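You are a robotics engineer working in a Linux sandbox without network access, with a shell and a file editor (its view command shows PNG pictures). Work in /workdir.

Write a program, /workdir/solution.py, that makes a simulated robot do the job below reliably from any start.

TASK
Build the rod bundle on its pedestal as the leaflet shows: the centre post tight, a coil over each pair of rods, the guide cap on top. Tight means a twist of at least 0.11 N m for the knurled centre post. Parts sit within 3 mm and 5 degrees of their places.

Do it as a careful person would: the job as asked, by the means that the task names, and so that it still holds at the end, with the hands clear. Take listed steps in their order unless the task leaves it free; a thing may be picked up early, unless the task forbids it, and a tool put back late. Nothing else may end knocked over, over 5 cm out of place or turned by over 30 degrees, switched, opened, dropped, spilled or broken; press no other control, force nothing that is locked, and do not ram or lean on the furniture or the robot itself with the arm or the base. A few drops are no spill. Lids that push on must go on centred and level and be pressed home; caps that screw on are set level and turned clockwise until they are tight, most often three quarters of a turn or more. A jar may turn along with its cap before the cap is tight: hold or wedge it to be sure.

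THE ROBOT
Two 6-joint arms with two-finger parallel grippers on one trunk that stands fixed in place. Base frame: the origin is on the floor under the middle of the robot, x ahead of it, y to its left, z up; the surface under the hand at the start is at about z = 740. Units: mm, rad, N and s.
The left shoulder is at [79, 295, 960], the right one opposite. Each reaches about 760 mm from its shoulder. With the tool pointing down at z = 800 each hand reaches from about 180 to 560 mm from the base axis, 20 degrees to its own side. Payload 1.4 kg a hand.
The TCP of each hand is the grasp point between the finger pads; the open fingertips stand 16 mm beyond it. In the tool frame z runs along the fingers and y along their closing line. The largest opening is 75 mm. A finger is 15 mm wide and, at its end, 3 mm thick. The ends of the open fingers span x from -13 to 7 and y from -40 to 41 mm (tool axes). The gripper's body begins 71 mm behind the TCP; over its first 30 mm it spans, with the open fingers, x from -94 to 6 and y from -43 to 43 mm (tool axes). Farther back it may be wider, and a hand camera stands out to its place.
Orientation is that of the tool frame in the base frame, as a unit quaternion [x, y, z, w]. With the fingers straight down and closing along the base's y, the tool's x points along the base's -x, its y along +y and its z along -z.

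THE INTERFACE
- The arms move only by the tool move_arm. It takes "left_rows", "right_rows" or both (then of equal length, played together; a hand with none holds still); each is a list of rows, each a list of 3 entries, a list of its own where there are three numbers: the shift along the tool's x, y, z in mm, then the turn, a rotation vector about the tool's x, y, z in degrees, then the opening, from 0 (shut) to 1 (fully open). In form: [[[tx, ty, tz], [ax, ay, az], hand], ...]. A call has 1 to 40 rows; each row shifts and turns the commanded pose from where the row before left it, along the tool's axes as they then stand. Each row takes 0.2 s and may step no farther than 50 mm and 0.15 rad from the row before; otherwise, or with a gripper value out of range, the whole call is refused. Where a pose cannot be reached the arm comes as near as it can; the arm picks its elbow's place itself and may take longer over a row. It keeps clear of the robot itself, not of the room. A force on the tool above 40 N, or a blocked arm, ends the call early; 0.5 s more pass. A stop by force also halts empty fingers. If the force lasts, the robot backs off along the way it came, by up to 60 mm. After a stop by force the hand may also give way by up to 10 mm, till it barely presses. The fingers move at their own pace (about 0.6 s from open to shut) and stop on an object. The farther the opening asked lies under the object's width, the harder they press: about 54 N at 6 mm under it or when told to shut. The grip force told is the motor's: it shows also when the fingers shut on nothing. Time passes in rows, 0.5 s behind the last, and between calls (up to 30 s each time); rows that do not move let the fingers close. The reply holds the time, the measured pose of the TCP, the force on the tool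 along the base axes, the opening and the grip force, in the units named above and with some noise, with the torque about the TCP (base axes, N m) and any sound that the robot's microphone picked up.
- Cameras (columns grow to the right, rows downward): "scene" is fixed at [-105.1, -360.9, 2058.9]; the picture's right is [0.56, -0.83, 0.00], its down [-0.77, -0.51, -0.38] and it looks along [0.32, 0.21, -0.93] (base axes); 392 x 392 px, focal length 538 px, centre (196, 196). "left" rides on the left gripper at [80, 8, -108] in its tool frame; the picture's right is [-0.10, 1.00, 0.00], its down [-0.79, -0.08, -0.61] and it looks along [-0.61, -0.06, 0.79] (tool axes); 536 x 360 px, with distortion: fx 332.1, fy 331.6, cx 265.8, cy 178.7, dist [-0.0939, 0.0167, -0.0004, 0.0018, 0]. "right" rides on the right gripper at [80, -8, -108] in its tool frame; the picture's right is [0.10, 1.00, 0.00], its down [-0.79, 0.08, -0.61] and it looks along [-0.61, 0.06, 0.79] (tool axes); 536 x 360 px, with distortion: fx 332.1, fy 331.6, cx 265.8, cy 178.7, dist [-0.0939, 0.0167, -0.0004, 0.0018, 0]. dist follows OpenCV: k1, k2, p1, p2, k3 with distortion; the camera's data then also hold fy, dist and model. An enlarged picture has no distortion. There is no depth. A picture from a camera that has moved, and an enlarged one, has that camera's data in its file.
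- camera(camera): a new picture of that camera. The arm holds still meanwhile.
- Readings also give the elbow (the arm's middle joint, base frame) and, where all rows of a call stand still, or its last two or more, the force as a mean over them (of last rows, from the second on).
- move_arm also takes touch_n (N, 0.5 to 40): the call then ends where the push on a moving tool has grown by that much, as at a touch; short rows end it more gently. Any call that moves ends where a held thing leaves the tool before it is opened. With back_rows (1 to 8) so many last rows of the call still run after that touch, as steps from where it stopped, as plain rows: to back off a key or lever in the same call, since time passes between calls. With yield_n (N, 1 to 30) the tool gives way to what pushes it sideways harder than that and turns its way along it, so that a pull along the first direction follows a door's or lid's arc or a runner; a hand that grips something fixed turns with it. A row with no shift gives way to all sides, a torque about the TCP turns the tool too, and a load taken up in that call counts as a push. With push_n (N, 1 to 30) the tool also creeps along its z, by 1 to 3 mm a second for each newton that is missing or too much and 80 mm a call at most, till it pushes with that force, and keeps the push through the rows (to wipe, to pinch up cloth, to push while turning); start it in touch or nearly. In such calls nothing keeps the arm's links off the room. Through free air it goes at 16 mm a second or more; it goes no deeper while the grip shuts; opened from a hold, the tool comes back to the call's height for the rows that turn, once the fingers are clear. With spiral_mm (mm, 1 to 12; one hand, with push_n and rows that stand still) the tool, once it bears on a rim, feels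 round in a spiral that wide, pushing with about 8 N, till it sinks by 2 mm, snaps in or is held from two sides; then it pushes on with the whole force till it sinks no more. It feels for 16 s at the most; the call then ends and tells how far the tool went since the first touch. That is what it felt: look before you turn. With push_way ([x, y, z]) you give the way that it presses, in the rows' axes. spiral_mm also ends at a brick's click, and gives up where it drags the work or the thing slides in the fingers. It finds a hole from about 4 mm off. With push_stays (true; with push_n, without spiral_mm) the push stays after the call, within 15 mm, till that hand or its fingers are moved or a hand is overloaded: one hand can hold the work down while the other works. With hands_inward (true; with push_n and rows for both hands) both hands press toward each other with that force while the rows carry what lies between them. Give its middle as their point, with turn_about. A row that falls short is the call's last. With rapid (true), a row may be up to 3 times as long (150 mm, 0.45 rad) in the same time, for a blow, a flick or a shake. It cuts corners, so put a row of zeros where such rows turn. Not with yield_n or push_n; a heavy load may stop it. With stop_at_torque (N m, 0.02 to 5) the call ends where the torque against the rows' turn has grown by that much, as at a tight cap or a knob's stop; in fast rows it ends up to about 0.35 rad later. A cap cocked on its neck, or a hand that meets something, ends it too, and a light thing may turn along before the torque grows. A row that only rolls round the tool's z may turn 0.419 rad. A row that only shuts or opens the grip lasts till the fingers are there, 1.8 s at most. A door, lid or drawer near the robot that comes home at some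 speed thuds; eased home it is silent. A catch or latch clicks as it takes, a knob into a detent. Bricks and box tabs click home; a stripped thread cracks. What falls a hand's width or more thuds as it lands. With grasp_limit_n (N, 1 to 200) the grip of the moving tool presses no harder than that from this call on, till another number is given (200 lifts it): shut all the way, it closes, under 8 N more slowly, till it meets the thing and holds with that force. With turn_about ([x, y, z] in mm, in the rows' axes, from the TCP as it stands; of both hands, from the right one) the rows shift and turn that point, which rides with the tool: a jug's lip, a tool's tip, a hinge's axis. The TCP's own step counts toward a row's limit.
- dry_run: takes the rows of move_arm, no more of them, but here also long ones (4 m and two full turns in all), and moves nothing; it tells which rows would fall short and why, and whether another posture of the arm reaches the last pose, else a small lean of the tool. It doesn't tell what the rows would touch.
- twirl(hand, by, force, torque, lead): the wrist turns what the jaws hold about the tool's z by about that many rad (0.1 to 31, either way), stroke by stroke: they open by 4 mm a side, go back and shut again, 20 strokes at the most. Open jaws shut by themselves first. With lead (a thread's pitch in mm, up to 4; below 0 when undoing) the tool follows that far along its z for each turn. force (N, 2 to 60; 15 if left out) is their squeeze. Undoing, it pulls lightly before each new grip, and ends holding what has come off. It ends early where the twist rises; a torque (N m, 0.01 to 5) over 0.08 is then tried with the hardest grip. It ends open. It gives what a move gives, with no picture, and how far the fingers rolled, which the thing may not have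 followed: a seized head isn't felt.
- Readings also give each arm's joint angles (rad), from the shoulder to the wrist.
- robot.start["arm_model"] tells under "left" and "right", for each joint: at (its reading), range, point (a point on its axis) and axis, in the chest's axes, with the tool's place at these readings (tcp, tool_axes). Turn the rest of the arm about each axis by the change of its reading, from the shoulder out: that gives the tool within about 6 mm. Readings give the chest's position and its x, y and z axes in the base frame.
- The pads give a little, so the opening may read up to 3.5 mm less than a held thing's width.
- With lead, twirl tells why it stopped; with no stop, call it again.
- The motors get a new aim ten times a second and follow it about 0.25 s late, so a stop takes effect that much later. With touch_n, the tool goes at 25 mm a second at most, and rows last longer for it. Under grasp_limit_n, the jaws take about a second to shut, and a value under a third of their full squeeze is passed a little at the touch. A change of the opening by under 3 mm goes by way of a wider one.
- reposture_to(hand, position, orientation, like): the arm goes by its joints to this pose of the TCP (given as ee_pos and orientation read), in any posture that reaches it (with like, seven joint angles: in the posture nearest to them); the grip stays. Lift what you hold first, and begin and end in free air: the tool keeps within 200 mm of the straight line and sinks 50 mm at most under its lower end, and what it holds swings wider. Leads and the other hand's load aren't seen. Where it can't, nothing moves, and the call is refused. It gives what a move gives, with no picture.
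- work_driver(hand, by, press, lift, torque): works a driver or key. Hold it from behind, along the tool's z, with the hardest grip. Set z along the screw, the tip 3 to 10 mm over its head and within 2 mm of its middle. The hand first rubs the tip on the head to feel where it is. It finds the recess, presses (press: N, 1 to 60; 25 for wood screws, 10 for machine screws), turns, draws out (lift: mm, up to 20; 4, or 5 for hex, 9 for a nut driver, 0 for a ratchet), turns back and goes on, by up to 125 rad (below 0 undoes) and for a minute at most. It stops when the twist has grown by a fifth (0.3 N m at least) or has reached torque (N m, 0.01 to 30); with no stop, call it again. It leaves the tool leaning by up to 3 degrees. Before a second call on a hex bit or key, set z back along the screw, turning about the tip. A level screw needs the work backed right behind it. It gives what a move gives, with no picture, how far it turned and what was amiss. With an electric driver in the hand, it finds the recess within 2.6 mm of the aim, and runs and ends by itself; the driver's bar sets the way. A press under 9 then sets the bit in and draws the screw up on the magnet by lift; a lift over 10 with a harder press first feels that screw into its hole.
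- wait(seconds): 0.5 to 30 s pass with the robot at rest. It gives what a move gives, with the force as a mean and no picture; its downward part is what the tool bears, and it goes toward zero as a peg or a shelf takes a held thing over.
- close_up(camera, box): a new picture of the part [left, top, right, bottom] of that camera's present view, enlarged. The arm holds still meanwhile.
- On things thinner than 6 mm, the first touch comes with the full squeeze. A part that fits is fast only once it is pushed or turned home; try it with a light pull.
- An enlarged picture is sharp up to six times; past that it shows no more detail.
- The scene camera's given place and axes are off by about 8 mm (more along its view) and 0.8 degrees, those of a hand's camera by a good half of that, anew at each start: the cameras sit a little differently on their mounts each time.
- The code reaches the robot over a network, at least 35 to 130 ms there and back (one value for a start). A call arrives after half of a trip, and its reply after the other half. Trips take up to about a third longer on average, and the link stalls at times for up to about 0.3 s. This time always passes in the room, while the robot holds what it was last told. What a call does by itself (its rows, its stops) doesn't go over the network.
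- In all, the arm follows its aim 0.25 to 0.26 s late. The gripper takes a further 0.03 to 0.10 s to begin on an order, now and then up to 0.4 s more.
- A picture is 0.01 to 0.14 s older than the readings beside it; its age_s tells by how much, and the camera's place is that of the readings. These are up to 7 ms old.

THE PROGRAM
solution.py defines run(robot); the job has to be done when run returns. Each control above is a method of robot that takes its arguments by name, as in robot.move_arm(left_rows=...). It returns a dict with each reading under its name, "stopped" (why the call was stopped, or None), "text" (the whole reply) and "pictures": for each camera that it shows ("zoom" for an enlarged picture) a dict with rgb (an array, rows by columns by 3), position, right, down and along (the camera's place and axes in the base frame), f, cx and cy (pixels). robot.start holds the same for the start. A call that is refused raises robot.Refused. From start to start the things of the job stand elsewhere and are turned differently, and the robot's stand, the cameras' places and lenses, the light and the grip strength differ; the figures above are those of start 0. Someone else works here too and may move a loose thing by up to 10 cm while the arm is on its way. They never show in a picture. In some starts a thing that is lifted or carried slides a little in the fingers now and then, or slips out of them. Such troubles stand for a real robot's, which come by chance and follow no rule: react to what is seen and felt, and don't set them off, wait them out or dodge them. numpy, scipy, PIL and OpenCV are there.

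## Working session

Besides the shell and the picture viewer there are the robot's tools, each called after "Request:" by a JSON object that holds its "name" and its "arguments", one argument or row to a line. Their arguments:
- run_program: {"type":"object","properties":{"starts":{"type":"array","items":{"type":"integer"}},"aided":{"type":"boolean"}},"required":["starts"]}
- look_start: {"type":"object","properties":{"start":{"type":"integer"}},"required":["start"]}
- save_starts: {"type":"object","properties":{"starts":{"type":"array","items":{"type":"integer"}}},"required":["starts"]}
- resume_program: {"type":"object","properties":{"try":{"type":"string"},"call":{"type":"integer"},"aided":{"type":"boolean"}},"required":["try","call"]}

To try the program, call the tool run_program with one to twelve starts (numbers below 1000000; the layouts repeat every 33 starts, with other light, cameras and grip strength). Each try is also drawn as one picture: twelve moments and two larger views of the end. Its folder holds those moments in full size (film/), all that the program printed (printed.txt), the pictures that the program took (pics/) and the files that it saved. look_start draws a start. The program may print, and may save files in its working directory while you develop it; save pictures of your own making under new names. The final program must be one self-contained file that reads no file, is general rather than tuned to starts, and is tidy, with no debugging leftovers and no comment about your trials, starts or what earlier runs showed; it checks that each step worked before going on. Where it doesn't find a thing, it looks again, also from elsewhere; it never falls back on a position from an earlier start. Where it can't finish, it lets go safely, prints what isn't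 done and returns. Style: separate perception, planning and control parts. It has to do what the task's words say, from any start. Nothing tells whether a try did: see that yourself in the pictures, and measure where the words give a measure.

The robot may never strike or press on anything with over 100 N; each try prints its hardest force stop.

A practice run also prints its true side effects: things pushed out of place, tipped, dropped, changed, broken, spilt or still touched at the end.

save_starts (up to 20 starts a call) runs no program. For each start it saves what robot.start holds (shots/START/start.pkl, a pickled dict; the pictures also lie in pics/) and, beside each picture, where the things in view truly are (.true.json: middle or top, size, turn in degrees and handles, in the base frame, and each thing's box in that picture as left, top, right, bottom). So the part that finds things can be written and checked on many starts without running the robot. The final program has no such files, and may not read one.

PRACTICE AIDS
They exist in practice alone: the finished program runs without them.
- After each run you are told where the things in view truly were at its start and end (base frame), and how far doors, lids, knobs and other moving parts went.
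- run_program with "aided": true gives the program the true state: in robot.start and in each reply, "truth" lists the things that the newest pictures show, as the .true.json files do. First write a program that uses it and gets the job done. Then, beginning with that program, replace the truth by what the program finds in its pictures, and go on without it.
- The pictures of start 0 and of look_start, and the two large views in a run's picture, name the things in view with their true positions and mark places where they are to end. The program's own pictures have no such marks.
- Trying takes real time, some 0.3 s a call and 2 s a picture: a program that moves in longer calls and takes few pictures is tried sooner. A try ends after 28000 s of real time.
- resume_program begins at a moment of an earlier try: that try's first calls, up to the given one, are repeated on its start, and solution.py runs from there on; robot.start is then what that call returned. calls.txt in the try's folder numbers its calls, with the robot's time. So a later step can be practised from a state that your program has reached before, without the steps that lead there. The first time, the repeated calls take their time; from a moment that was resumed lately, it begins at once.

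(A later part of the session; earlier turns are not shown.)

```bash
cd /workdir && cat src/e_finding.py
```

```text
# =====================================================================================
# Perception: finding the things, and where the hands truly are
# =====================================================================================
def colour_features(image):
    """Red and blue against green, and brightness, all as logarithms."""
    logs = np.log(image + 2)
    return logs[..., 0] - logs[..., 1], logs[..., 2] - logs[..., 1], logs.mean(-1)


class Palette:
    """Tells colours apart relative to the green table, as each camera has a cast of its own."""

    def __init__(self, views):
        red, blue, light = colour_features(np.vstack([view.image for view in views]))
        green = (red > -0.5) & (red < -0.12) & (blue > -0.3) & (blue < 0) & (light > 3.5)
        self.red, self.blue, self.light = (np.median(feature[green]) for feature in (red, blue, light))

    def masks(self, view):
        red, blue, light = colour_features(view.image)
        red, blue = red - self.red, blue - self.blue
        table = (np.hypot(red, blue) < 0.09) & (view.hidden == 0)
        light = light - (np.percentile(light[table], 70) if table.mean() > 0.03 else self.light)
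        copper = (red > 0.47) & (blue < -0.1)
        cream = (red > 0.17) & (red < 0.4) & (blue > -0.16) & (blue < 0.03) & (light > -0.25)
        near_copper = cv2.dilate(np.uint8(copper), np.ones((5, 5), np.uint8)) > 0
        masks = {"table": table, "copper": copper, "cream": cream, "blue": blue > 0.7,
                 "brass": (red > 0.15) & (blue < -0.16) & ~near_copper,
                 "white": (red > 0.12) & (blue > 0.04) & (blue < 0.25) & (light > -0.4),
                 "black": (red > 0.08) & (blue > 0.03) & (blue < 0.36) & (light < -0.55)}
        return {name: mask & (view.hidden == 0) for name, mask in masks.items()}


def blob_places(view, mask, shape):
    """Middles of the patches of a mask that have about the size of this shape."""
    mask = cv2.morphologyEx(np.uint8(mask), cv2.MORPH_CLOSE, np.ones((3, 3), np.uint8))
    mask = cv2.morphologyEx(mask, cv2.MORPH_OPEN, np.ones((3, 3), np.uint8))
    _, _, stats, centres = cv2.connectedComponentsWithStats(mask)
    stand = shape.standing(shape.postures[0], TABLE_Z)
    places = []
    for area, centre in zip(stats[1:, cv2.CC_STAT_AREA], centres[1:]):
        place = view.at_height(centre, apply(stand, shape.middle)[2])
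        if area > 12 and distance(place, view.eye) < 750:
            expected = view.silhouette(Thing(shape, shift(place * (1, 1, 0)) @ stand).pieces()).sum()
            if 0.2 * expected < area < 3.5 * expected:
                places.append(place)
    return places


def outline_guesses(view, mask, shape, place, stands):
    """Poses over the origin, each moved to where its outline covers the mask best near a place.

    Gives those poses, how much they cover, and what share of their outline that is."""
    likely = np.where(view.hidden, 0, np.where(mask, 1, -0.7))
    patch, likely = view.patch(likely, place, 2.2 * shape.size, 110)
    guesses = []
    for stand in stands:
        height = apply(stand, shape.middle)[2]
        middle = patch.at_height((55, 55), height)
        outline = patch.silhouette(Thing(shape, shift(middle * (1, 1, 0)) @ stand).pieces())
        cover = cv2.matchTemplate(likely, np.float32(outline[20:90, 20:90]), cv2.TM_CCORR)
        _, best, _, corner = cv2.minMaxLoc(cover)
        middle = patch.at_height(np.add(corner, 35), height)
        guesses.append((shift(middle * (1, 1, 0)) @ stand, best, best / max(outline.sum(), 1)))
    return [np.array(column) for column in zip(*guesses)]


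def best_spin(view, fit):
    """A fit in that turn about its axis which shows the small marks best."""
    turned = [fit.pose @ turn("z", spin * DEG) for spin in fit.shape.spins]
    return max((fit_edges(view, Thing(fit.shape, T, spread(T, 1.5, (3, 3, 8), T))) for T in turned),
               key=lambda other: other.score) if len(turned) > 1 else fit


def recognise(view, mask, shape, place, postures, floors, tries=4):
    """The best fit of a shape near a place; its score is for both edges and colour."""
    stands = [shape.standing(posture, floor) for posture in postures for floor in floors]
    poses, covers, shares = outline_guesses(view, mask, shape, place, stands)
    order = np.argsort(-covers)[:tries]
    if shares[order[0]] < 0.1:
        return None
    fits = [fit_edges(view, Thing(shape, T, spread(T, (4, 4, 3 + len(floors)), shape.wobble))) for T in poses[order]]
    best = best_spin(view, fits[np.argmax([fit.score for fit in fits] + covers[order] / covers.max())])
    outline = (view.silhouette(best.pieces()) > 0) & (view.hidden == 0)
    best.score *= min(1.0, mask[outline].sum() / (0.45 * outline.sum() + 1))
    return best


def fit_in_all(views, thing):
    """A thing fitted to several views in turn, with the mean of their scores."""
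    fits = [thing]
    for view in views * 2:
        fits.append(refit(view, fits[-1], 0.7, 0.5))
    fits = fits[-len(views):]
    return replace(fits[-1], score=np.mean([fit.score for fit in fits]), found=sum(fit.found for fit in fits))


def recognise_anyhow(views, shape, place):
    """The best fit of a shape near a place, in any posture and at any height, from views with their masks."""
    heights = place[2] + np.arange(-30, 31, 4.0)
    around = np.stack(grid(*[np.linspace(-0.7, 0.7, 25) * shape.size] * 2, heights - place[2]), -1) + place
    inside = np.all([view.lookup(masks[shape.colour] | (view.hidden > 0), view.project(around), True)
                     for view, masks in views], axis=0)
    inside &= np.any([view.lookup(masks[shape.colour], view.project(around)) for view, masks in views], axis=0)
    if not inside.any():
        return None
    middle = np.median(around[inside], axis=0)
    stands = rise(middle[2]) @ shape.any_postures @ shift(-shape.middle)
    guesses = [outline_guesses(view, masks[shape.colour] & (view.hidden == 0), shape, middle, stands) for view, masks in views]
    order = np.argsort(-sum(covers / max(covers.max(), 1) for _, covers, _ in guesses))[:16]
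    views = [view for view, _ in views]
    starts = [best_spin(views[0], fit_edges(views[0], Thing(shape, T, spread(T, 5, 10)))) for T in guesses[0][0][order]]
    return max((fit_in_all(views, start) for start in starts), key=merit)


def find_fingertips(view, opening):
    """How far the fingers are shifted from where the camera's given place would have them."""
    shape = Fingertips(opening)
    edges = shape.edges(view.eye)
    shifts = shift(np.stack(grid(*[np.arange(-18, 18.1, 1.5)] * 3), -1))
    light = colour_features(view.image)[2]
    contrast = sum(side * view.lookup(light, view.project(apply(shifts, edges[:, :3] + side * edges[:, 3:6])))
                   for side in (1, -1))
    T = shifts[np.argmax(contrast.clip(-0.5, 0.5).mean(1))]
    return fit_edges(view, Thing(shape, T, spread(T, 3, 0.01)))


def find_leaflet(views):
    """The leaflet's pose from pairs of a view and its masks: white within its border, table around it."""
    half, along = LEAFLET.WIDTH / 2, np.linspace(-0.9, 0.9, 13) * LEAFLET.WIDTH / 2
    heights = np.linspace(15, 200, 7)

    def border(gap):
        front = np.c_[0 * along - gap, along, 0 * along] if gap > 0 else LEAFLET.sheet(along, 0 * along - gap)
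        return np.vstack([front, LEAFLET.sheet(*grid((-half - gap, half + gap), heights))])

    best = np.array([600.0, 0, 0])
    for steps, counts, gap in (((12, 20, 5 * DEG), (18, 15, 3), 14), ((3, 4, 1.25 * DEG), (6, 7, 4), 5)):
        x, y, yaw = grid(*[b + s * np.arange(-n, n + 1) for b, s, n in zip(best, steps, counts)])
        poses = shift(np.c_[x, y, 0 * x + TABLE_Z]) @ turn("z", yaw)
        inner, outer = apply(poses, border(-gap)), apply(poses, border(gap))
        votes = sum((view.lookup(masks["white"], view.project(inner)) & view.lookup(masks["table"], view.project(outer)))
                    .sum(1) for view, masks in views)
        winners = votes >= 0.95 * votes.max()
        best = np.array([x[winners].mean(), y[winners].mean(), yaw[winners].mean()])
    return Thing(LEAFLET, shift((best[0], best[1], TABLE_Z)) @ turn("z", best[2]), fitted=True)


def table_bounds(views):
    """The least and greatest x and y at which the table is seen."""
    points = []
    for view, masks in views:
        solid = cv2.erode(np.uint8(masks["table"]), np.ones((7, 7), np.uint8))
        points.append(view.at_height(np.argwhere(solid[::3, ::3])[:, ::-1] * 3, TABLE_Z))
    return np.percentile(np.vstack(points)[:, :2], (0.1, 99.9), axis=0)


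def bare_spots(views):
    """Places on the table, each with the radius within which nothing but table was seen."""
    x, y = np.arange(150, 700, 10), np.arange(-600, 600, 10)
    cells = np.stack(grid(x, y, [TABLE_Z]), -1)
    bare = np.any([view.lookup(masks["table"], view.project(cells)) for view, masks in views], axis=0)
    room = cv2.distanceTransform(np.pad(np.uint8(bare).reshape(len(x), -1), 1), cv2.DIST_L2, 5)[1:-1, 1:-1]
    return np.c_[cells, 10 * room.ravel()][bare]


def update_stock(scene, views, shape, upset=False):
    """Brings the loose things of one kind up to date with wide views, given as pairs with their masks."""
    alike = (PEDESTAL, COLLAR) if shape in (RACK, COLLAR) or not upset else ()
    backdrop = [box_corners(*scene.SHELF)] + [piece for thing in scene.things for piece in thing.pieces()
                                              if thing.fitted and thing.shape in (LEAFLET, shape, *alike)]
    views = [(view.without(backdrop, 4), masks) for view, masks in views]
    places, near = [], 12 + shape.size / 4
    for view, masks in views:
        mask = masks[shape.colour] & (view.hidden == 0)
        places += [(view, mask, place) for place in blob_places(view, mask, shape) if scene.on_table(place)]
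    for thing in scene.loose(shape):
        in_view = any(distance(view.eye, thing.middle) < 450 and view.shows(apply(thing.pose, shape.corners)).all()
                      for view, _ in views)
        if in_view and not thing.inspected and all(distance(place[:2], thing.middle[:2]) > near for *_, place in places):
            scene.things.remove(thing)
    places.sort(key=lambda entry: -entry[0].shows(circle(shape.size / 2, entry[2], 12)).mean()
                + distance(entry[0].eye, entry[2]) / 1000)
    tried = []
    for view, mask, place in places:
        known = [thing for thing in scene.loose(shape) if distance(place[:2], thing.middle[:2]) < near]
        if any(thing.score > 0.7 for thing in known) or sum(distance(place, old) < near for old in tried) > 1:
            continue
        tried.append(place)
        postures, floors = (shape.all_postures, scene.floors(shape, place)) if upset else (shape.postures, scene.floors())
        fit = recognise(view, mask, shape, place, postures, floors, 3)
        if fit and fit.score > (0.25 if upset else 0.35) + 0.12 * scene.letdowns(fit):
            rivals = [fit] + [thing for thing in scene.loose(shape) if distance(fit.middle, thing.middle) < near]
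            scene.things = [thing for thing in scene.things if thing not in rivals]
            scene.things.append(max(rivals, key=lambda thing: thing.score))
    for thing in sorted(scene.loose(shape), key=lambda thing: thing.score):
        if scene.missing(shape) < 0:
            scene.things.remove(thing)


def racked_rods(rack):
    poses = [shift(apply(rack.pose, place - UP * RACK.DEPTH)) for place in RACK.PLACES]
    return [Thing(ROD, T, spread(T, 0.7, (1.5, 1.5, 0.1))) for T in poses]


def bar_likeness(view):
    """For each pixel, from 0 to 1, how clearly it lies on a dark bar about as wide as a rod."""
    size = int(5 * ROD.RADIUS * view.scale(view.at_height(view.centre, TABLE_Z))) | 1
    dark = cv2.morphologyEx(np.log(view.image[..., 2] + 2), cv2.MORPH_BLACKHAT,
                            cv2.getStructuringElement(cv2.MORPH_ELLIPSE, (size, size)))
    return np.clip(dark / 0.2, 0, 1) * (view.hidden == 0)


def trace_rod(scene, views, view, pixel):
    """The rod whose nose one of the views shows at a pixel, along whichever way all of them show a bar."""
    postures = all_ways(steepest=120, step=3)
    ray, poses = view.rays(pixel), []
    for floor in scene.floors(ROD, view.at_height(pixel, TABLE_Z)) + [TABLE_Z]:
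        height = floor + ROD.RADIUS + np.maximum(*np.outer((ROD.BLUE, ROD.BLUE - ROD.LENGTH), postures[:, 2, 2]))
        poses.append(shift(view.eye + np.outer((height - view.eye[2]) / ray[2], ray)) @ postures @ rise(-ROD.BLUE))
    poses = np.vstack(poses)
    body, beyond = (apply(poses, np.outer(heights, UP)) for heights in (np.arange(3, 96, 6), (-9, -15, -21)))
    votes = 0
    for other, masks in views:
        bars = bar_likeness(other)
        votes += (other.lookup(bars, other.project(body)).sum(1) - other.lookup(bars, other.project(beyond)).sum(1)
                  + 6 * other.lookup(masks["blue"], other.project(apply(poses, [UP * ROD.BLUE])[:, 0])))
    fits = [fit_edges(view, Thing(ROD, T, spread(T, 3, (5, 5, 0.1), T @ rise(ROD.BLUE))))
            for T in poses[np.argsort(-votes)[:6]]]
    return max(fits, key=merit)


def update_rods(scene, views):
    """Brings the loose rods up to date: those whose noses are seen over the rack, and any that have strayed."""
    backdrop = [box_corners(*scene.SHELF)] + scene.fitted(LEAFLET)[0].pieces()
    views = [(view.without(backdrop, 4), dict(masks, blue=cv2.dilate(np.uint8(masks["blue"]), np.ones((7, 7), np.uint8))))
             for view, masks in views]
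    for rod in [rod for rack in scene.loose(RACK) for rod in racked_rods(rack)]:
        nose = apply(rod.pose, UP * ROD.BLUE)
        votes = [view.lookup(masks["blue"], view.project(nose)) for view, masks in views if view.shows(nose)]
        if votes:
            scene.things = [thing for thing in scene.things
                            if thing.shape is not ROD or distance(thing.middle, rod.middle) > 15]
            scene.things += [rod] if np.mean(votes) > 0.6 else []
    for view, masks in views:
        noses = [apply(thing.pose, circle(7, UP * ROD.NOSE, 8).tolist() + circle(7, UP * ROD.LENGTH, 8).tolist())
                 for thing in scene.things if thing.shape is ROD]
        _, _, stats, centres = cv2.connectedComponentsWithStats(masks["blue"] * (view.without(noses, 5).hidden == 0))
        for area, centre in zip(stats[1:, cv2.CC_STAT_AREA], centres[1:]):
            place = view.at_height(centre, TABLE_Z)
            if scene.missing(ROD) > 0 and scene.on_table(place) and 100 < area / view.scale(place) ** 2 < 900:
                fit = trace_rod(scene, views, view, centre)
                if fit.score > 0.5 + 0.1 * scene.letdowns(fit) and fit.found > 25:
                    scene.things.append(fit)


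def pinched(shape, T, frame):
    """A part that was at T in the tool's frame, once the pads have squared and centred it."""
    point = apply(frame, PAD)
    T = turned_about(T, aligning(T[:3, 2], T[:3, 2] * (1, 0, 1)), apply(T, point))
    T = shift(-apply(T, point) * (0, 1, 0)) @ T
    return Thing(shape, T, spread(T, (1.5, 0.5, 1.0), (1.0, 2.5, 2.5), shift(PAD)))


def nose_slide(view, blue, T):
    """How far a rod that was at T has slid along itself, going by where its blue nose is seen."""
    heights, slides = np.arange(92.5, 126), np.arange(-25.0, 13)
    radii = np.interp(heights, (ROD.TAPER, ROD.LENGTH), (ROD.RADIUS, ROD.TIP))
    facing = unit(apply(inverse(T), view.eye) * (1, 1, 0))
    P = apply(T @ rise(slides), np.outer(radii, facing) + np.outer(heights, UP))
    seen, nose = view.lookup(blue, view.project(P)), (heights > ROD.NOSE) & (heights < ROD.LENGTH)
    votes = np.where(nose, 2 * seen - view.shows(P), -seen).sum(1)
    best = np.argmax(votes)
    return slides[best] if votes[best] > max(votes[abs(slides) < 2].max() + 2, 6) else 0.0


def fit_held(view, masks, tool, held):
    """The part in a hand, in the tool's frame.  Where it isn't as before, it is sought slid and swung."""
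    T = tool @ held.pose
    loose = spread(T, (2, 0.5, 2), (1, 4, 3), tool @ shift(PAD))
    slid = nose_slide(view, masks["blue"], T) if held.shape is ROD else 0.0
    T = T @ rise(slid)
    best = fit_edges(view, Thing(held.shape, T, loose if slid else held.cov + loose / 50))
    slides = (0,) if held.shape is ROD else range(-15, 16, 5)
    for enough, gain, slides, swings in ((0.93, 6, (0,), (0,)), (0.7, 15, slides, range(-30, 31, 6))):
        if best.score < enough:
            starts = [turned_about(T @ rise(float(slide)), twist(np.r_[0, 0, 0, tool[:3, 1] * swing * DEG]), apply(tool, PAD))
                      for slide, swing in zip(*grid(slides, swings))]
            fit = max((fit_edges(view, Thing(held.shape, start, loose)) for start in starts), key=merit)
            fit = fit_edges(view, Thing(held.shape, fit.pose, loose))
            if merit(fit) > merit(best) + gain:
                best = fit
    return replace(best, pose=inverse(tool) @ best.pose)


@dataclass
class Sighting:
    """The pedestal as fitted in the frame of a tool, and the joint angles at the time."""

    kinematics: Kinematics
    joints: np.ndarray
    pedestal: Thing


def calibrate(sightings):
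    """Fits the errors of the arms so that all sightings agree on a level pedestal; gives that pedestal."""
    groups = []
    first = sightings[0].kinematics.tool(sightings[0].joints) @ sightings[0].pedestal.pose
    start = np.r_[first[:2, 3], np.arctan2(first[1, 0], first[0, 0])]
    for kinematics in {sighting.kinematics: None for sighting in sightings}:
        own = [sighting for sighting in sightings if sighting.kinematics is kinematics]
        q = np.array([sighting.joints for sighting in own])
        seen, weights = [], []
        for sighting, tool in zip(own, kinematics.tool(q)):
            T = sighting.pedestal.pose
            quarter = QUARTERS[np.argmax((tool @ T @ QUARTERS)[:, :3, 0] @ first[:3, 0])]
            cov = sighting.pedestal.cov + spread(T, 0.35, 0.12)
            seen.append((T, inverse(quarter)))
            weights.append(np.linalg.cholesky(np.linalg.inv(cov)).T)
        groups.append((kinematics, q, kinematics.gravity_torque(q), *np.swapaxes(seen, 0, 1), np.array(weights)))

    def pedestal_pose(x):
        return shift((x[0], x[1], TABLE_Z + PEDESTAL.HEIGHT)) @ turn("z", x[2])

    def residuals(x):
        parts = [x[3:]]
        for (kinematics, q, torque, seen, quarters, weights), errors in zip(groups, x[3:].reshape(-1, 24)):
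            kinematics.errors = errors * kinematics.ERROR_SIZE
            miss = untwist(inverse(kinematics.tool(q, torque) @ seen) @ pedestal_pose(x) @ quarters)
            miss = np.einsum("nij,nj->ni", weights, miss)
            parts.append((miss / (1 + (miss ** 2).sum(1, keepdims=True) / 25) ** 0.25).ravel())
        return np.concatenate(parts)

    x = least_squares(residuals, np.r_[start, np.zeros(24 * len(groups))], x_scale="jac").x
    misfit = np.sqrt(np.mean(residuals(x)[len(x) - 3:] ** 2))
    return Thing(PEDESTAL, pedestal_pose(x), spread(pedestal_pose(x), 0.3, 0.1), 1 / max(misfit, 1), fitted=True)
```

```bash
cd /workdir && head -c 29000 src/f_planning.py
```

```text
# =====================================================================================
# Planning
# =====================================================================================
class Setback(Exception):
    """A step didn't go as planned; it may be tried again."""


class Scene:
    """What is known to be in the way."""

    SHELF = np.array([0.0, 0.0, 826.0]), np.array([165.0, 440.0, 36.0])  # the plate that the arms stand on
    FAR = 40.0  # greater gaps than this aren't told apart

    def __init__(self):
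        self.things = []
        self.bounds = np.array([(-np.inf, -np.inf), (np.inf, np.inf)])
        self.spots = np.zeros((0, 4))
        self.gone = []  # things that weren't there at a closer look

    def loose(self, shape):
        return [thing for thing in self.things if thing.shape is shape and not thing.fitted]

    def fitted(self, shape):
        return [thing for thing in self.things if thing.shape is shape and thing.fitted]

    def missing(self, shape):
        return shape.count - sum(thing.shape is shape for thing in self.things)

    def forget(self, thing):
        self.things.remove(thing)
        self.gone.append(thing)

    def letdowns(self, thing):
        """How often a closer look has found no such thing at this place."""
        return sum(old.shape is thing.shape and distance(old.middle, thing.middle) < 20 for old in self.gone)

    def floors(self, shape=None, point=None):
        """Heights of what a thing may lie on: the table or a board, and the tops of what stands near a point."""
        floors = [TABLE_Z + 4]
        for thing in self.things if shape else ():
            if distance(point[:2], thing.pose[:2, 3]) < thing.shape.size / 2 and thing.shape is not shape:
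                if thing.shape in (PEDESTAL, RACK, COLLAR):
                    floors.append(thing.pose[2, 3])
                elif thing.shape is ROD and shape is CAP:
                    floors.append(thing.top[2])
        return sorted({2.0 * round(floor / 2) for floor in floors})

    def on_table(self, point):
        return np.all((point[:2] > self.bounds[0] + 10) & (point[:2] < self.bounds[1] - 10))

    def gap_to_things(self, spheres, ignore=()):
        """The least gap to anything but the table, for each set of spheres (..., n, 4)."""
        centres, radii = spheres.reshape(-1, 4)[:, :3], spheres[..., 3].ravel()
        low, high = np.array(centres.T - radii, order="C"), np.array(centres.T + radii, order="C")
        gaps = np.minimum(self.bounds[1, 1] - high[1], self.FAR)
        solids = [(apply(thing.pose, thing.shape.corners), thing.distance) for thing in self.things if thing not in ignore]
        for corners, gap in solids + [(box_corners(*self.SHELF), lambda P: box_distance(P, *self.SHELF))]:
            near = np.flatnonzero(low[2] < corners[:, 2].max() + self.FAR)
            for axis in (1, 0):
                near = near[(low[axis, near] < corners[:, axis].max() + self.FAR)
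                            & (high[axis, near] > corners[:, axis].min() - self.FAR)]
            if len(near):
                gaps[near] = np.minimum(gaps[near], gap(centres[near]) - radii[near])
        return gaps.reshape(spheres.shape[:-1]).min(-1)

    def unhidden(self, view, target):
        """The view, with the things that may stand in front of a target counted as hidden."""
        reach, height = distance(view.eye, target.middle), target.middle[2]
        return view.without([piece for thing in self.things if thing is not target
                             for piece in thing.pieces()
                             if distance(view.eye, piece).min() < reach and piece[:, 2].max() > height + 1
                             and apply(inverse(view.camera), piece)[:, 2].min() > 20])


def gap_to_table(spheres):
    """The big spheres also keep over the flat things that lie on the table."""
    radii = spheres[..., 3]
    return (spheres[..., 2] - TABLE_Z - radii - np.where(radii > 10, 15, 0)).min(-1)


def carried(T, spheres):
    """Spheres (n, 4) at each of the poses T."""
    centres = apply(T, spheres[:, :3])
    return np.concatenate([centres, np.broadcast_to(spheres[:, 3:], centres.shape[:-1] + (1,))], -1)


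def hand_spheres(arm, q, opening, load=None):
    """Spheres for the hand, the forearm and a load (a thing in the tool's frame) at joint angles q."""
    spheres = arm.gripper.spheres(opening)
    if load is not None:
        spheres = np.vstack([spheres, load.shape.spheres(load.pose)])
    return np.concatenate([carried(arm.kinematics.tool(q), spheres), arm_spheres(arm.kinematics, q)], -2)


def hand_clearance(scene, arm, q, opening=0.0):
    """The room that a hand has on its way.  It keeps well over the table, where things may have been moved."""
    spheres = hand_spheres(arm, q, max(opening, arm.opening, arm.width), arm.held)
    return np.minimum(scene.gap_to_things(spheres), 0.3 * gap_to_table(spheres))


def height_to_clear(scene, arm, opening):
    """How far a hand has to rise to be free of things, also while its fingers go to another opening."""
    heights = np.arange(0, 131, 10.0)
    q = arm.kinematics.joints(rise(heights) @ arm.tool)
    gaps = np.min([scene.gap_to_things(hand_spheres(arm, q, wide, arm.held))
                   for wide in np.linspace(arm.width, opening, 5)], axis=0)
    in_reach = np.cumprod((arm.kinematics.margin(q) > 0.03) | (heights == 0))
    return heights[np.argmax(np.where(in_reach, np.minimum(gaps, 3), -np.inf))]


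def joint_line(kinematics, a, b, step, angle=0.13):
    """Joint angles from a to b, so dense that the tool shifts by at most step and turns by at most angle."""
    tools = kinematics.ideal_tool(np.linspace(a, b, 9))
    moves = untwist(inverse(tools[:-1]) @ tools[1:])
    need = 8 * max(np.linalg.norm(moves[:, :3], axis=1).max() / step, np.linalg.norm(moves[:, 3:], axis=1).max() / angle)
    return np.linspace(a, b, int(need) + 2)[1:]


def tool_line(kinematics, a, b, step):
    """Joint angles that take the tool straight from pose a to pose b."""
    move = untwist(inverse(a) @ b)
    count = int(max(np.linalg.norm(move[:3]) / step, np.linalg.norm(move[3:]) / 0.1)) + 1
    return kinematics.joints(a @ twist(np.outer(np.arange(1, count + 1) / count, move)))


def plan_route(scene, arm, goal, wanted=18.0):
    """Corners of a free route in joint space.  At each end it may go up, or first sideways and then up."""
    kinematics = arm.kinematics

    def gaps(q):
        return hand_clearance(scene, arm, q)

    def exits(q, floor):
        """Ways out of one end, as (length, joint angles along the way)."""
        tool, found = kinematics.tool(q), []
        for aside in np.vstack([np.zeros(3), circle(65, (0, 0, 0), 8)]):
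            moved = shift(aside) @ tool
            path = np.vstack([q, tool_line(kinematics, tool, moved, 9), tool_line(kinematics, moved, rise(199.0) @ moved, 12.5)])
            good = np.cumprod((kinematics.margin(path) > min(0.03, kinematics.margin(q))) & (gaps(path) > floor)).sum()
            for up in (0, 2, 4, 6, 9, 12, 16):
                if len(path) - 16 + up <= good:
                    found.append((1.5 * np.linalg.norm(aside) + 12.5 * up, path[:len(path) - 16 + up]))
        return found or [(0.0, q[None])]

    ends = [min(wanted, gap) for gap in gaps(np.array([arm.joints, goal]))]

    def shortfall(a, b, step):
        path = joint_line(kinematics, a, b, step, step / 120)
        places = kinematics.tool(path)[:, :3, 3]
        need = np.min([gap - 1.5 + 0.15 * distance(places, kinematics.tool(q)[:3, 3])
                       for gap, q in zip(ends, (arm.joints, goal))], axis=0)
        return (np.minimum(need, wanted) - gaps(path)).max()

    if shortfall(arm.joints, goal, 10) <= 0:
        return [goal[None]]
    pairs = [(a + b, out, into) for a, out in exits(arm.joints, ends[0] - 2.5) for b, into in exits(goal, ends[1] - 2.5)]
    pairs.sort(key=lambda pair: pair[0])
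    best = (np.inf, None)
    for via in ([], [arm.raised((arm.joints[0] + goal[0]) / 2)]):
        for _, out, into in pairs[:40] + pairs[40::max(1, len(pairs) // 80)]:
            corners = [out[-1], *via, into[-1]]
            if max(shortfall(a, b, 35) for a, b in zip(corners, corners[1:])) < best[0]:
                lack = max(shortfall(a, b, 10) for a, b in zip(corners, corners[1:]))
                best = min(best, (lack, [out, *[q[None] for q in via], into[-1:], into[::-1]]), key=lambda b: b[0])
                if lack <= 0:
                    return best[1]
    if best[0] > wanted - 6:
        raise Setback("no free route")
    return best[1]


def viewpoints(scene, arm, point, ranges, gap=25.0):
    """Joint angles from which the hand's camera sees a point past the fingers, and the ways it then looks."""
    kinematics = arm.kinematics
    heading = np.arctan2(*(point - kinematics.base)[1::-1])
    yaw, pitch, across, up, reach = grid(np.arange(-75, 76, 25), np.arange(-30, 41, 14), (-0.25, 0, 0.25),
                                         (-0.12, -0.3), ranges)
    hands = hand_down(heading + yaw * DEG, pitch * DEG)
    seen = apply(arm.mount, unit(np.c_[across, up, 1 + 0 * up]) * reach[:, None])
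    tools = pose(hands[:, :3, :3], point - np.einsum("nij,nj->ni", hands[:, :3, :3], seen))
    q = kinematics.joints(tools)
    good = np.flatnonzero(kinematics.margin(q) > 0.12)
    eyes = (tools[good] @ arm.mount)[:, :3, 3]
    sight = np.linspace(eyes, point, 16, axis=1)[:, :-3]
    open_view = scene.gap_to_things(np.concatenate([sight, 0 * sight[..., :1]], -1),
                                    [thing for thing in scene.things if thing.shape is not LEAFLET]) > 5
    good, eyes = good[open_view], eyes[open_view]
    free = np.concatenate([hand_clearance(scene, arm, part, Gripper.FULL) > gap for part in np.array_split(q[good], 8)])
    return q[good[free]], unit(point - eyes[free])


def spread_out(q, count):
    """So many of these joint angles, as unlike as can be, in the order of the wrist's roll."""
    scaled = q / (q.std(0) + 0.1)
    chosen = [int(np.argmax(distance(scaled, scaled.mean(0))))]
    while len(chosen) < min(count, len(q)):
        chosen.append(int(np.argmax(distance(scaled[:, None], scaled[chosen]).min(1))))
    return q[sorted(chosen, key=lambda i: q[i, 5])]


LIFT = 45.0    # the hand comes down on a part from this height, and lifts it as far
HOVER = 22.0   # the gap under a part when it is lined up with its seat
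RELEASE = 6.0  # how much wider than a part the fingers open to let it go
STROKE_STEP = 7  # degrees between the poses of a stroke
RELAY = 3.0    # the cost of setting a part down on its way
RUN_UP = 7.0   # how far before a part the fingers come down to push it


@dataclass(eq=False)
class Seat:
    """Where a part is to go: a place in the frame of a base, or of the world where there is no base."""

    shape: Shape
    base: Thing
    place: np.ndarray
    entry: float = 0.0   # how far above the place the part first meets what it goes into or onto
    drops: tuple = (0,)  # how far it may be left to slide home by itself
    rods: tuple = ()     # the rods that it slides over
    part: Thing = None

    @property
    def pose(self):
        return self.place if self.base is None else self.base.pose @ self.place

    def height(self, part):
        """How far the underside of a part is above where it is to be."""
        return (apply(part.pose, self.shape.foot) - apply(self.pose, self.shape.foot))[2]

    @property
    def skew(self):
        """How far the part is turned about the upright."""
        return untwist(inverse(self.pose) @ self.part.pose)[5]

    def clear_height(self, drop):
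        """How far above its place at the seat the hand goes when it has let go."""
        return max(self.entry + HOVER + 3, drop + LIFT)


def plan_seats(scene, arms, shape):
    """The seats for the parts of one kind, in the order in which they are best filled."""
    if shape is COLLAR:
        return [Seat(COLLAR, scene.fitted(PEDESTAL)[0], rise(PEDESTAL.SOCKET_HEIGHT + COLLAR.DISC), COLLAR.FOOT)]
    collar, rods = scene.fitted(COLLAR)[0], scene.fitted(ROD)
    tips, top = ROD.LENGTH - COLLAR.DEPTH, COLLAR.HUB + POST.LENGTH
    if shape is POST:
        return [Seat(POST, collar, rise(COLLAR.HUB + POST.THREAD), COLLAR.STUD - COLLAR.HUB - POST.THREAD)]
    if shape is CAP:
        return [Seat(CAP, collar, rise(top + CAP.DISC), tips - top, rods=rods)]
    if shape is ROD:
        stock = np.mean([rod.middle for rod in scene.loose(ROD) or [collar]], axis=0)
        shoulder = min((arm.kinematics.base for arm in arms), key=lambda base: distance(base, stock))
        seats = [Seat(ROD, collar, shift(hole - UP * COLLAR.DEPTH), COLLAR.DEPTH, (0, 8)) for hole in HOLES]
        return sorted(seats, key=lambda seat: -distance(seat.pose[:3, 3], shoulder))
    seats = [Seat(COIL, collar, Q @ shift((PAIR_RADIUS, 0, COIL.HALF)), tips, range(0, 81, 8)) for Q in QUARTERS]
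    for seat in seats:
        seat.rods = sorted(rods, key=lambda rod: distance(rod.middle, seat.pose[:3, 3]))[:2]
    return sorted(seats, key=lambda seat: seat.pose[:3, 3] @ (-1, 0.3, 0))


@dataclass
class Grasp:
    cost: float
    arm: "Arm"
    frame: np.ndarray  # of the tool, in the part's frame
    width: float
    opening: float


def working_costs(scene, arm, tools, heights, opening, part=None):
    """What it costs to work at each tool pose and straight above it; infinite without reach or room."""
    _, first, same = np.unique(np.rint(tools[:, :3] * (300, 300, 300, 3)).reshape(-1, 12) + 0.0, axis=0,
                               return_index=True, return_inverse=True)
    tools, costs = tools[first], np.full(len(first), np.inf)
    q = arm.kinematics.joints(rise(heights)[:, None] @ tools)
    margin = arm.kinematics.margin(q).min(0)
    good = np.flatnonzero((margin > 0.07) & (tools[:, 2, 2] < 0.1))
    spheres = hand_spheres(arm, q[:, good], opening)
    room, tight = scene.gap_to_things(spheres, [part]).min(0), gap_to_table(spheres).min(0)
    if part is not None:
        tight = np.minimum(tight, (part.distance(spheres[..., :3]) - spheres[..., 3]).min((0, 2)))
    lean = angle_between(tools[good, :3, 2], -UP)
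    cost = (0.22 / margin[good]) ** 2 + 10 / np.maximum(room, 0.1) + 2 / np.maximum(tight, 0.1) + (lean / 0.8) ** 2
    costs[good] = np.where((room > 1.2) & (tight > 0.8), cost, np.inf)
    return costs[same.ravel()]


def sight_costs(scene, arm, tools, point, part=None):
    """What it costs that the camera, at each tool pose, sees a point badly or not at all."""
    cameras = tools @ arm.mount
    seen = apply(inverse(cameras), [point])[:, 0]
    ray = point + unit(cameras[:, :3, 3] - point)[:, None] * np.arange(20, 130, 6)[:, None]
    gaps = scene.gap_to_things(np.concatenate([ray, 0 * ray[..., :1]], -1), [part])
    upward = -seen[:, 1] / seen[:, 2]
    return np.interp(upward, (0.25, 0.45, 0.5, 0.56, 0.8), (0, 1, 2, 7, 9)) + 0.4 * np.clip(6 - gaps, 0, 8)


def seating_costs(scene, arm, seat, frames, width):
    """Costs for each way to hold a part, each like turn of its seat, and each drop."""
    tools = (seat.pose @ seat.shape.alike @ frames[:, None]).reshape(-1, 4, 4)
    costs = np.stack([working_costs(scene, arm, tools, np.array([drop, seat.clear_height(drop)]), width + RELEASE)
                      + (drop / 30) ** 2 for drop in seat.drops], -1)
    good = np.isfinite(costs).any(1)
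    mouth = apply(seat.pose, seat.shape.foot + UP * seat.entry)
    lever = distance(apply(tools[good], [-np.array(Kinematics.TCP)])[:, 0, :2], mouth[:2])
    costs[good] += (sight_costs(scene, arm, rise(seat.entry) @ tools[good], mouth) + (lever / 60) ** 2)[:, None]
    return costs.reshape(len(frames), len(seat.shape.alike), -1)


def all_grasps(arms, shape):
    return [Grasp(grip.cost, arm, frame, grip.width, Gripper.FULL)
            for arm in arms for grip in shape.grips for frame in grip.frames()]


def batches(grasps):
    """Grasps in groups of the same arm and width, each with its frames."""
    for arm, width in {(grasp.arm, grasp.width): None for grasp in grasps}:
        batch = [grasp for grasp in grasps if grasp.arm is arm and grasp.width == width]
        yield arm, width, batch, np.array([grasp.frame for grasp in batch])


def that_take(scene, grasps, part):
    """Those of the grasps that can take a part as it lies, with the cost of that added."""
    found = []
    for arm, width, batch, frames in batches(grasps):
        openings = np.minimum(width + np.array([24, 16, 10]), Gripper.FULL)
        costs = np.array([working_costs(scene, arm, part.pose @ frames, np.array([0, 20, LIFT]), opening, part)
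                          + 12 / (opening - width) for opening in openings])
        found += [replace(grasp, cost=grasp.cost + cost.min(), opening=openings[np.argmin(cost)])
                  for grasp, cost in zip(batch, costs.T) if np.isfinite(cost.min())]
    return found


def that_seat(scene, grasps, seat):
    """Those of the grasps that can bring a part to a seat, with the cost of that added."""
    found = []
    for arm, width, batch, frames in batches(grasps):
        costs = seating_costs(scene, arm, seat, frames, width).min((1, 2))
        found += [replace(grasp, cost=grasp.cost + cost) for grasp, cost in zip(batch, costs) if np.isfinite(cost)]
    return found


def cheapest(grasps):
    return min(grasps, key=lambda grasp: grasp.cost, default=Grasp(np.inf, None, None, 0, 0))


def plan_seating(scene, arm, seat):
    """The held part, described in that like turn which suits the seat best; the drop; and their cost."""
    costs = seating_costs(scene, arm, seat, inverse(arm.held.pose)[None], arm.width)[0]
    best, drop = np.unravel_index(np.argmin(costs), costs.shape)
    alike = seat.shape.alike[best]
    both = np.kron(np.eye(2), alike[:3, :3])
    held = replace(arm.held, pose=arm.held.pose @ inverse(alike), cov=both @ arm.held.cov @ both.T)
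    return held, seat.drops[drop], costs.min()


def free_spots(scene, shape, near):
    """Bare places on the table with room for a part, the nearest to a point first."""
    spots = scene.spots[scene.spots[:, 3] > shape.size / 2 + 12, :3]
    spots = spots[scene.gap_to_things(np.c_[spots, 0 * spots[:, 0] + shape.size / 2][:, None]) > 20]
    chosen = []
    for spot in spots[np.argsort(distance(spots, near))]:
        if len(chosen) < 14 and all(distance(spot, other) > 55 for other in chosen):
            chosen.append(spot)
    return chosen


def resting_seats(scene, shape, near):
    """Where a part may be set down upright, to be taken anew."""
    if shape is ROD:
        return [Seat(ROD, rack, shift(place - UP * RACK.DEPTH), RACK.DEPTH) for rack in scene.loose(RACK)
                for place in RACK.PLACES
                if all(distance(rod.pose[:3, 3], apply(rack.pose, place)) > 25 for rod in scene.loose(ROD))]
    return [Seat(shape, None, shift(spot - shape.foot) @ turned) for spot in free_spots(scene, shape, near)
            for turned in resting(range(0, 180, 30) if shape is COIL else (0,))]


def plan_laying_down(scene, arm):
    """A pose of the tool at which the held part, however it sits in the fingers, just touches a bare spot."""
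    yaw, pitch = grid(range(-150, 181, 30), range(-40, 81, 10))
    hands, spots = hand_down(yaw * DEG, pitch * DEG), free_spots(scene, arm.held.shape, arm.tool[:3, 3])[:6]
    if not spots:
        raise Setback("there is no bare spot on the table")
    parts = apply(hands, np.vstack(arm.held.pieces()))
    tools = np.array([shift(spot - np.c_[parts.mean(1)[:, :2], parts[..., 2].min(1)]) @ hands for spot in spots])
    costs = working_costs(scene, arm, tools.reshape(-1, 4, 4), np.array([0, LIFT]), arm.width + RELEASE)
    costs += np.tile(parts.mean(1)[:, 2] - parts[..., 2].min(1), len(spots))
    if not np.isfinite(costs.min()):
        raise Setback(f"the {arm.held.shape.name} can't be laid down")
    return tools.reshape(-1, 4, 4)[np.argmin(costs)]


def plan_delivery(scene, grasps, onward, seat):
    """The best of the grasps for a seat, and the seat to go to with it: that one or a resting place.

    Onward are all the grasps that could bring a part to the seat."""
    best = cheapest(that_seat(scene, grasps, seat)), seat
    least = cheapest(onward).cost
    if best[0].cost > cheapest(grasps).cost + least + RELAY + 5:
        onward = [grasp for grasp in onward if grasp.cost < least + 4]
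        rests = [(cheapest(that_take(scene, onward, Thing(seat.shape, rest.pose))).cost + RELAY, rest)
                 for rest in resting_seats(scene, seat.shape, seat.pose[:3, 3] * (0.8, 0.5, 1))]
        for cost, rest in sorted(rests, key=lambda entry: entry[0]):
            if cost + cheapest(grasps).cost + 2 < best[0].cost:
                first = cheapest(that_seat(scene, grasps, rest))
                if first.cost + cost < best[0].cost:
                    best = replace(first, cost=first.cost + cost), rest
    return best


def plan_fetch(scene, arms, parts, seat):
    """Which of the parts to take for a seat, and how.  The last resort is a grasp to move a part to a better spot."""
    grasps = all_grasps(arms, seat.shape)
    onward = that_seat(scene, grasps, seat)
    options = [(cheapest(that_take(scene, onward, part)), part) for part in parts]
    for part in parts:
        if min(grasp.cost for grasp, _ in options) > cheapest(onward).cost + RELAY + 8:
            possible = that_take(scene, grasps, part)
            options.append((plan_delivery(scene, possible, onward, seat)[0], part))
            options.append((replace(cheapest(possible), cost=cheapest(possible).cost + 100), part))
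    return min(options, key=lambda option: option[0].cost)


@dataclass
class Push:
    cost: float
    arm: "Arm"
    touch: np.ndarray  # the pose of the tool where the fingers meet the part
    way: np.ndarray
    length: float

    def pose(self, along):
        return shift(along * self.way) @ self.touch


def plan_push(scene, arms, part, point, way, length):
    """The best way for shut fingers to push a part so far, along a level line through a point of it."""
    yaw, pitch, lean = grid(np.arange(0, 360, 20), np.arange(-45, 76, 15), np.arange(-45, 46, 15))
    hands = shift(point) @ hand_down(yaw * DEG, pitch * DEG) @ turn("x", lean * DEG) @ shift(-TIP)
    pushes = [Push(np.inf, None, None, way, length)]
    for arm in arms:
        tools = shift(-way * (part.shape.size + 20)) @ hands[arm.kinematics.margin(arm.kinematics.joints(hands)) > 0]
        fingers = arm.gripper.spheres(0.0)
        fingers = fingers[fingers[:, 2] > -15]
        for _ in range(12 if len(tools) else 0):
            centres = apply(tools, fingers[:, :3])
            gaps = part.distance(centres) - fingers[:, 3]
            tools = shift(np.outer(gaps.min(1), way)) @ tools
        if len(tools):
            contacts = centres[np.arange(len(tools)), gaps.argmin(1)]
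            costs = (np.linalg.norm(np.cross(contacts - point, way), axis=1) / 2.5) ** 2 + 10 * abs(gaps.min(1))
            costs += working_costs(scene, arm, shift(-RUN_UP * way) @ tools, np.array([0, 20, LIFT]), 0.0, part)
            costs += sight_costs(scene, arm, rise(20.0) @ shift(-RUN_UP * way) @ tools, part.middle, part)
            for along in np.linspace(0, length, 2 + int(length / 20))[1:]:
                good = np.flatnonzero(costs < 60)
                spheres = hand_spheres(arm, q := arm.kinematics.joints(shift(along * way) @ tools[good]), 0.0)
                costs[good] += np.where((scene.gap_to_things(spheres, [part]) > 1) & (arm.kinematics.margin(q) > 0.05), 0, 60)
            if costs.min() < 60:
                pushes.append(Push(costs.min(), arm, tools[np.argmin(costs)], way, length))
    return min(pushes, key=lambda push: push.cost)


def plan_squaring(scene, arms, seat, extra):
    """A push on that end of a coil which stands out from its pair of rods."""
    end = -np.sign(seat.skew) * PAIR_HALF
    point = apply(seat.part.pose, (Coil.OUTER, end, 11 - Coil.HALF))
    return plan_push(scene, arms, seat.part, point, -seat.pose[:3, 0], 25 * abs(seat.skew) + extra)


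def plan_freeing(scene, arms, part):
    """A push that takes a part away from what hems it in."""
    spheres, options = part.shape.spheres(part.pose), []
    for way in circle(1, (0, 0, 0), 12):
        gaps = scene.gap_to_things(carried(shift(np.outer(np.arange(0, 61, 10), way)), spheres + (0, 0, 3, 0)), [part])
        reach = min(distance(part.middle + 60 * way, arm.kinematics.base) for arm in arms)
        options.append((3 * np.maximum(gaps[0] - gaps, 0).max() - gaps[-1] + max(reach - 480, 0) / 5, way))
    pushes = []
    for cost, way in sorted(options, key=lambda option: option[0])[:6]:
        point = np.r_[part.middle[:2], max(part.middle[2], TABLE_Z + 6)]
        push = plan_push(scene, arms, part, point, way, 60.0)
        pushes.append(replace(push, cost=push.cost + cost))
    return min(pushes, key=lambda push: push.cost)


def side_view(scene, arm, point, unlike=(), slant=0.7, ranges=(190, 240, 320)):
    """Joint angles for a look at a point, from other sides than the given ways of looking."""
    q, ways = viewpoints(scene, arm, point, ranges)
    if not len(q):
        raise Setback("no place to look from")
    eyes = (arm.kinematics.tool(q) @ arm.mount)[:, :3, 3]
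    costs = (sum(8 * np.maximum(0.7 - angle_between(ways, way), 0) for way in unlike) + distance(eyes, point) / 80
             + 4 * abs(angle_between(ways, -UP) - slant) + 0.5 * distance(q, arm.joints))
    return q[np.argmin(costs)]


def plan_stroke(scene, arms, post):
    """The longest clockwise turn that a hand can give the post: the arm, and its tool's poses in order."""
    strokes = []
    for arm in arms:
        for pitch in range(0, 41, 10):
            tools = post.pose @ replace(POST.grips[0], spins=range(360, -360, -STROKE_STEP), pitches=(pitch,)).frames()
            good = working_costs(scene, arm, tools, np.array([0, LIFT]), POST.LOOSE, post) < 7
            ends = np.flatnonzero(np.diff(np.r_[0, good, 0]))
            strokes += [(b - a - pitch / 5, arm, tools[a:b]) for a, b in zip(ends[::2], ends[1::2]) if b - a > 5]
    if not strokes:
        raise Setback("no hand can turn the post")
    return max(strokes, key=lambda stroke: stroke[0])[1:]
```

```bash
cd /workdir && tail -c +29001 src/f_planning.py; cat src/g_control.py
```

```text
# =====================================================================================
# Control
# =====================================================================================
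class Stopped(Setback):
    """The robot ended a move early."""


class Arm:
    """One arm with its hand and camera.  Poses are the true ones, as far as the calibration knows them."""

    FRICTION = np.array([0.15, 0.45, 0.2, 0.25, 0.2, 0.15]) * DEG  # how far each motor trails its command
    BACKLASH = np.array([0.15, 0.03, 0.0, 0.02, 0.06, 0.07]) * DEG  # how far each link trails its motor
    STIFFNESS = np.array([80, 80, 80, 10, 10, 10]) * 1000.0         # N mm per rad

    def __init__(self, robot, side):
        self.robot, self.side = robot, side
        self.kinematics = Kinematics(side)
        self.motors, self.slack, self.lead, self.brace = None, np.zeros(6), np.zeros(6), np.zeros(6)
        self.read(robot.start)
        self.wanted = self.joints
        self.lens = {key: robot.start["pictures"][side][key] for key in ("f", "cx", "cy")}
        self.picture_size = np.array(robot.start["pictures"][side]["rgb"].shape[1::-1])
        self.given_mount = inverse(self.kinematics.ideal_tool(self.motors)) @ camera_pose(robot.start["pictures"][side])
        self.mount = self.given_mount
        self.gripper = Gripper(self.mount[:3, 3])
        self.opening = self.width
        self.palette = self.held = None
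        self.gripped = 0.0  # the opening at which the held thing was taken
        self.bearing = 0.0  # the weight that hangs in the hand

    # ---- readings
    def read(self, reply):
        angles = np.delete(reply[self.side + "_joint angles"], 2)
        self.read_motors(pose(self.kinematics.ideal_tool(angles)[:3, :3], reply[self.side + "_ee_pos"]))
        self.width = reply[self.side + "_grip_width"]
        self.force = np.array(reply[self.side + "_wrist_force"])
        self.moment = np.array(reply[self.side + "_moment"])

    def read_motors(self, reading):
        motors = self.kinematics.ideal_joints(reading)
        if self.motors is not None:
            self.slack = np.clip(self.slack + self.motors - motors, -self.BACKLASH, self.BACKLASH)
        self.motors = motors

    @property
    def joints(self):
        return self.motors + self.slack

    @property
    def tool(self):
        return self.kinematics.tool(self.joints)

    @property
    def load(self):
        """The held thing in the world's frame."""
        return replace(self.held, pose=self.tool @ self.held.pose)

    @property
    def holds(self):
        """Whether the fingers still have what they took."""
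        return self.held is not None and self.width > 0.6 * self.gripped

    def raised(self, swing, yaw=0.0, pitch=15 * DEG, radius=260.0, height=290.0):
        """Joint angles for the hand high over the table; swing and yaw count toward the other arm."""
        kinematics = self.kinematics
        place = kinematics.base * (1, 1, 0) + (radius, 0, TABLE_Z + height)
        q = kinematics.ideal_joints(shift(place) @ hand_down(kinematics.sign * yaw, pitch))
        return q + np.eye(6)[0] * swing

    # ---- pictures
    def look(self, point=None, mm=None):
        """A picture of the whole view, or of so many mm around a point, with the hand masked out."""
        box = np.r_[0, 0, self.picture_size]
        if point is not None:
            local = apply(inverse(self.tool @ self.mount), point)
            flat = local[:2] / max(local[2], 1)
            centre = flat * (1 - 0.08 * min(flat @ flat, 1)) * self.lens["f"] + (self.lens["cx"], self.lens["cy"])
            half = np.clip(mm * self.lens["f"] / max(local[2], 1) / self.picture_size[1], 1 / 6, 1) * self.picture_size / 2
            centre = np.clip(centre, half, self.picture_size - half)
            box = np.r_[centre - half, centre + half]
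        picture = self.robot.close_up(camera=self.side, box=[int(round(b)) for b in box])["pictures"]["zoom"]
        self.read_motors(camera_pose(picture) @ inverse(self.given_mount))
        return self.reseat(View(picture, None), self.joints)

    def reseat(self, view, joints):
        """A view of this hand's camera, placed by the present calibration."""
        view, tool = copy(view), self.kinematics.tool(joints)
        view.camera, view.hidden = tool @ self.mount, 0 * view.hidden
        return view.without([apply(tool, piece) for piece in self.gripper.pieces(self.width)])

    # ---- moves
    def anchor(self):
        """Takes up what the arm is off its aim, so that the next move is reckoned from where it is."""
        self.wanted = self.joints

    def send(self, rows, may_stop=False, **options):
        for first in range(0, len(rows), 40):
            try:
                reply = self.robot.move_arm(**{self.side + "_rows": rows[first:first + 40]}, **options)
            except self.robot.Refused as refusal:
                raise Setback(f"a move was refused: {refusal}")
            self.read(reply)
            if reply["stopped"] or "short by" in reply["text"]:
                self.wanted, self.lead = self.joints, np.zeros(6)
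                if may_stop:
                    return reply
                raise Stopped(reply["stopped"] or "a pose was out of reach")
        return reply

    def sag(self, q):
        """How far the soft joints give under the weight in the hand."""
        if not self.bearing:
            return np.zeros(6)
        heights = apply(self.kinematics.ideal_tool(q + 1e-4 * np.eye(7, 6)), [self.held.middle])[:, 0, 2]
        return self.bearing * (heights[:6] - heights[6]) / 1e-4 / self.STIFFNESS

    def rows(self, path, rest=0, pace=1):
        """Rows for a path of joint angles.  Each joint is led by what friction, backlash and load hold it back."""
        commands = [self.wanted + self.lead + self.brace]
        for q in path:
            most = self.FRICTION + self.BACKLASH
            self.lead, self.wanted, self.brace = np.clip(self.lead + 2 * (q - self.wanted), -most, most), q, self.sag(q)
            commands.extend(joint_line(self.kinematics, commands[-1], q + self.lead + self.brace, 48 * pace, 0.145 * pace))
        tools = self.kinematics.ideal_tool(np.array(commands + commands[-1:] * rest))
        return [[move[:3].tolist(), (move[3:] / DEG).tolist(), float(np.clip(self.opening / Gripper.FULL, 0, 1))]
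                for move in untwist(inverse(tools[:-1]) @ tools[1:])]

    def follow(self, path, rest=0, **options):
        return self.send(self.rows(path, rest, 3 if options.get("rapid") else 1), **options)

    def travel(self, scene, goal, opening=None):
        """Goes to joint angles by a free route.  The fingers may take another opening once they have room."""
        self.anchor()
        height = height_to_clear(scene, self, self.width if opening is None else opening)
        if height:
            self.straight(rise(height) @ self.tool)
            self.anchor()
        self.opening = self.opening if opening is None else opening
        path = [self.wanted]
        for leg in plan_route(scene, self, goal):
            for q in leg[::-1][::2][::-1]:
                path.extend(joint_line(self.kinematics, path[-1], q, 44 if self.held is None else 36, 0.14))
            path.append(path[-1])
        self.follow(path[1:])

    def straight(self, goal, step=10.0, **options):
        """Moves the tool in a straight line from where it was last sent."""
        return self.follow(tool_line(self.kinematics, self.kinematics.tool(self.wanted), goal, step), **options)

    def settle(self, goal, tolerance=1.0, point=(0, 0, 0), tries=4):
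        """Corrects until a point of the tool's frame is so near its place at the goal; gives what is left."""
        for attempt in range(tries + 1):
            miss = distance(apply(self.tool, point), apply(goal, point))
            if miss < tolerance or attempt == tries:
                return miss
            self.anchor()
            self.straight(goal, 4.0)

    def peck(self, aim):
        """Brings the held thing down from a little above a pose of the tool, and presses it down lightly."""
        depth, force = self.held.shape.peck
        start, above = self.kinematics.tool(self.wanted), rise(12.0) @ aim
        corners = [start, above, rise(-depth) @ aim]
        if start[2, 3] < above[2, 3] - 3:
            corners.insert(1, rise(above[2, 3] - start[2, 3]) @ start)
        self.bearing = self.held.shape.weight
        rows = self.rows(np.vstack([tool_line(self.kinematics, a, b, 4.1 if b is corners[-1] else 8.1)
                                    for a, b in zip(corners, corners[1:])]))
        self.bearing -= force
        self.send(rows + self.rows([self.wanted]))

    def relax(self):
        """Stops pressing on, or bearing, what the hand touches."""
        self.bearing = 0.0
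        self.follow([self.joints])

    def set_opening(self, opening, **options):
        self.opening = float(opening)
        self.follow([], rest=1, **options)
```

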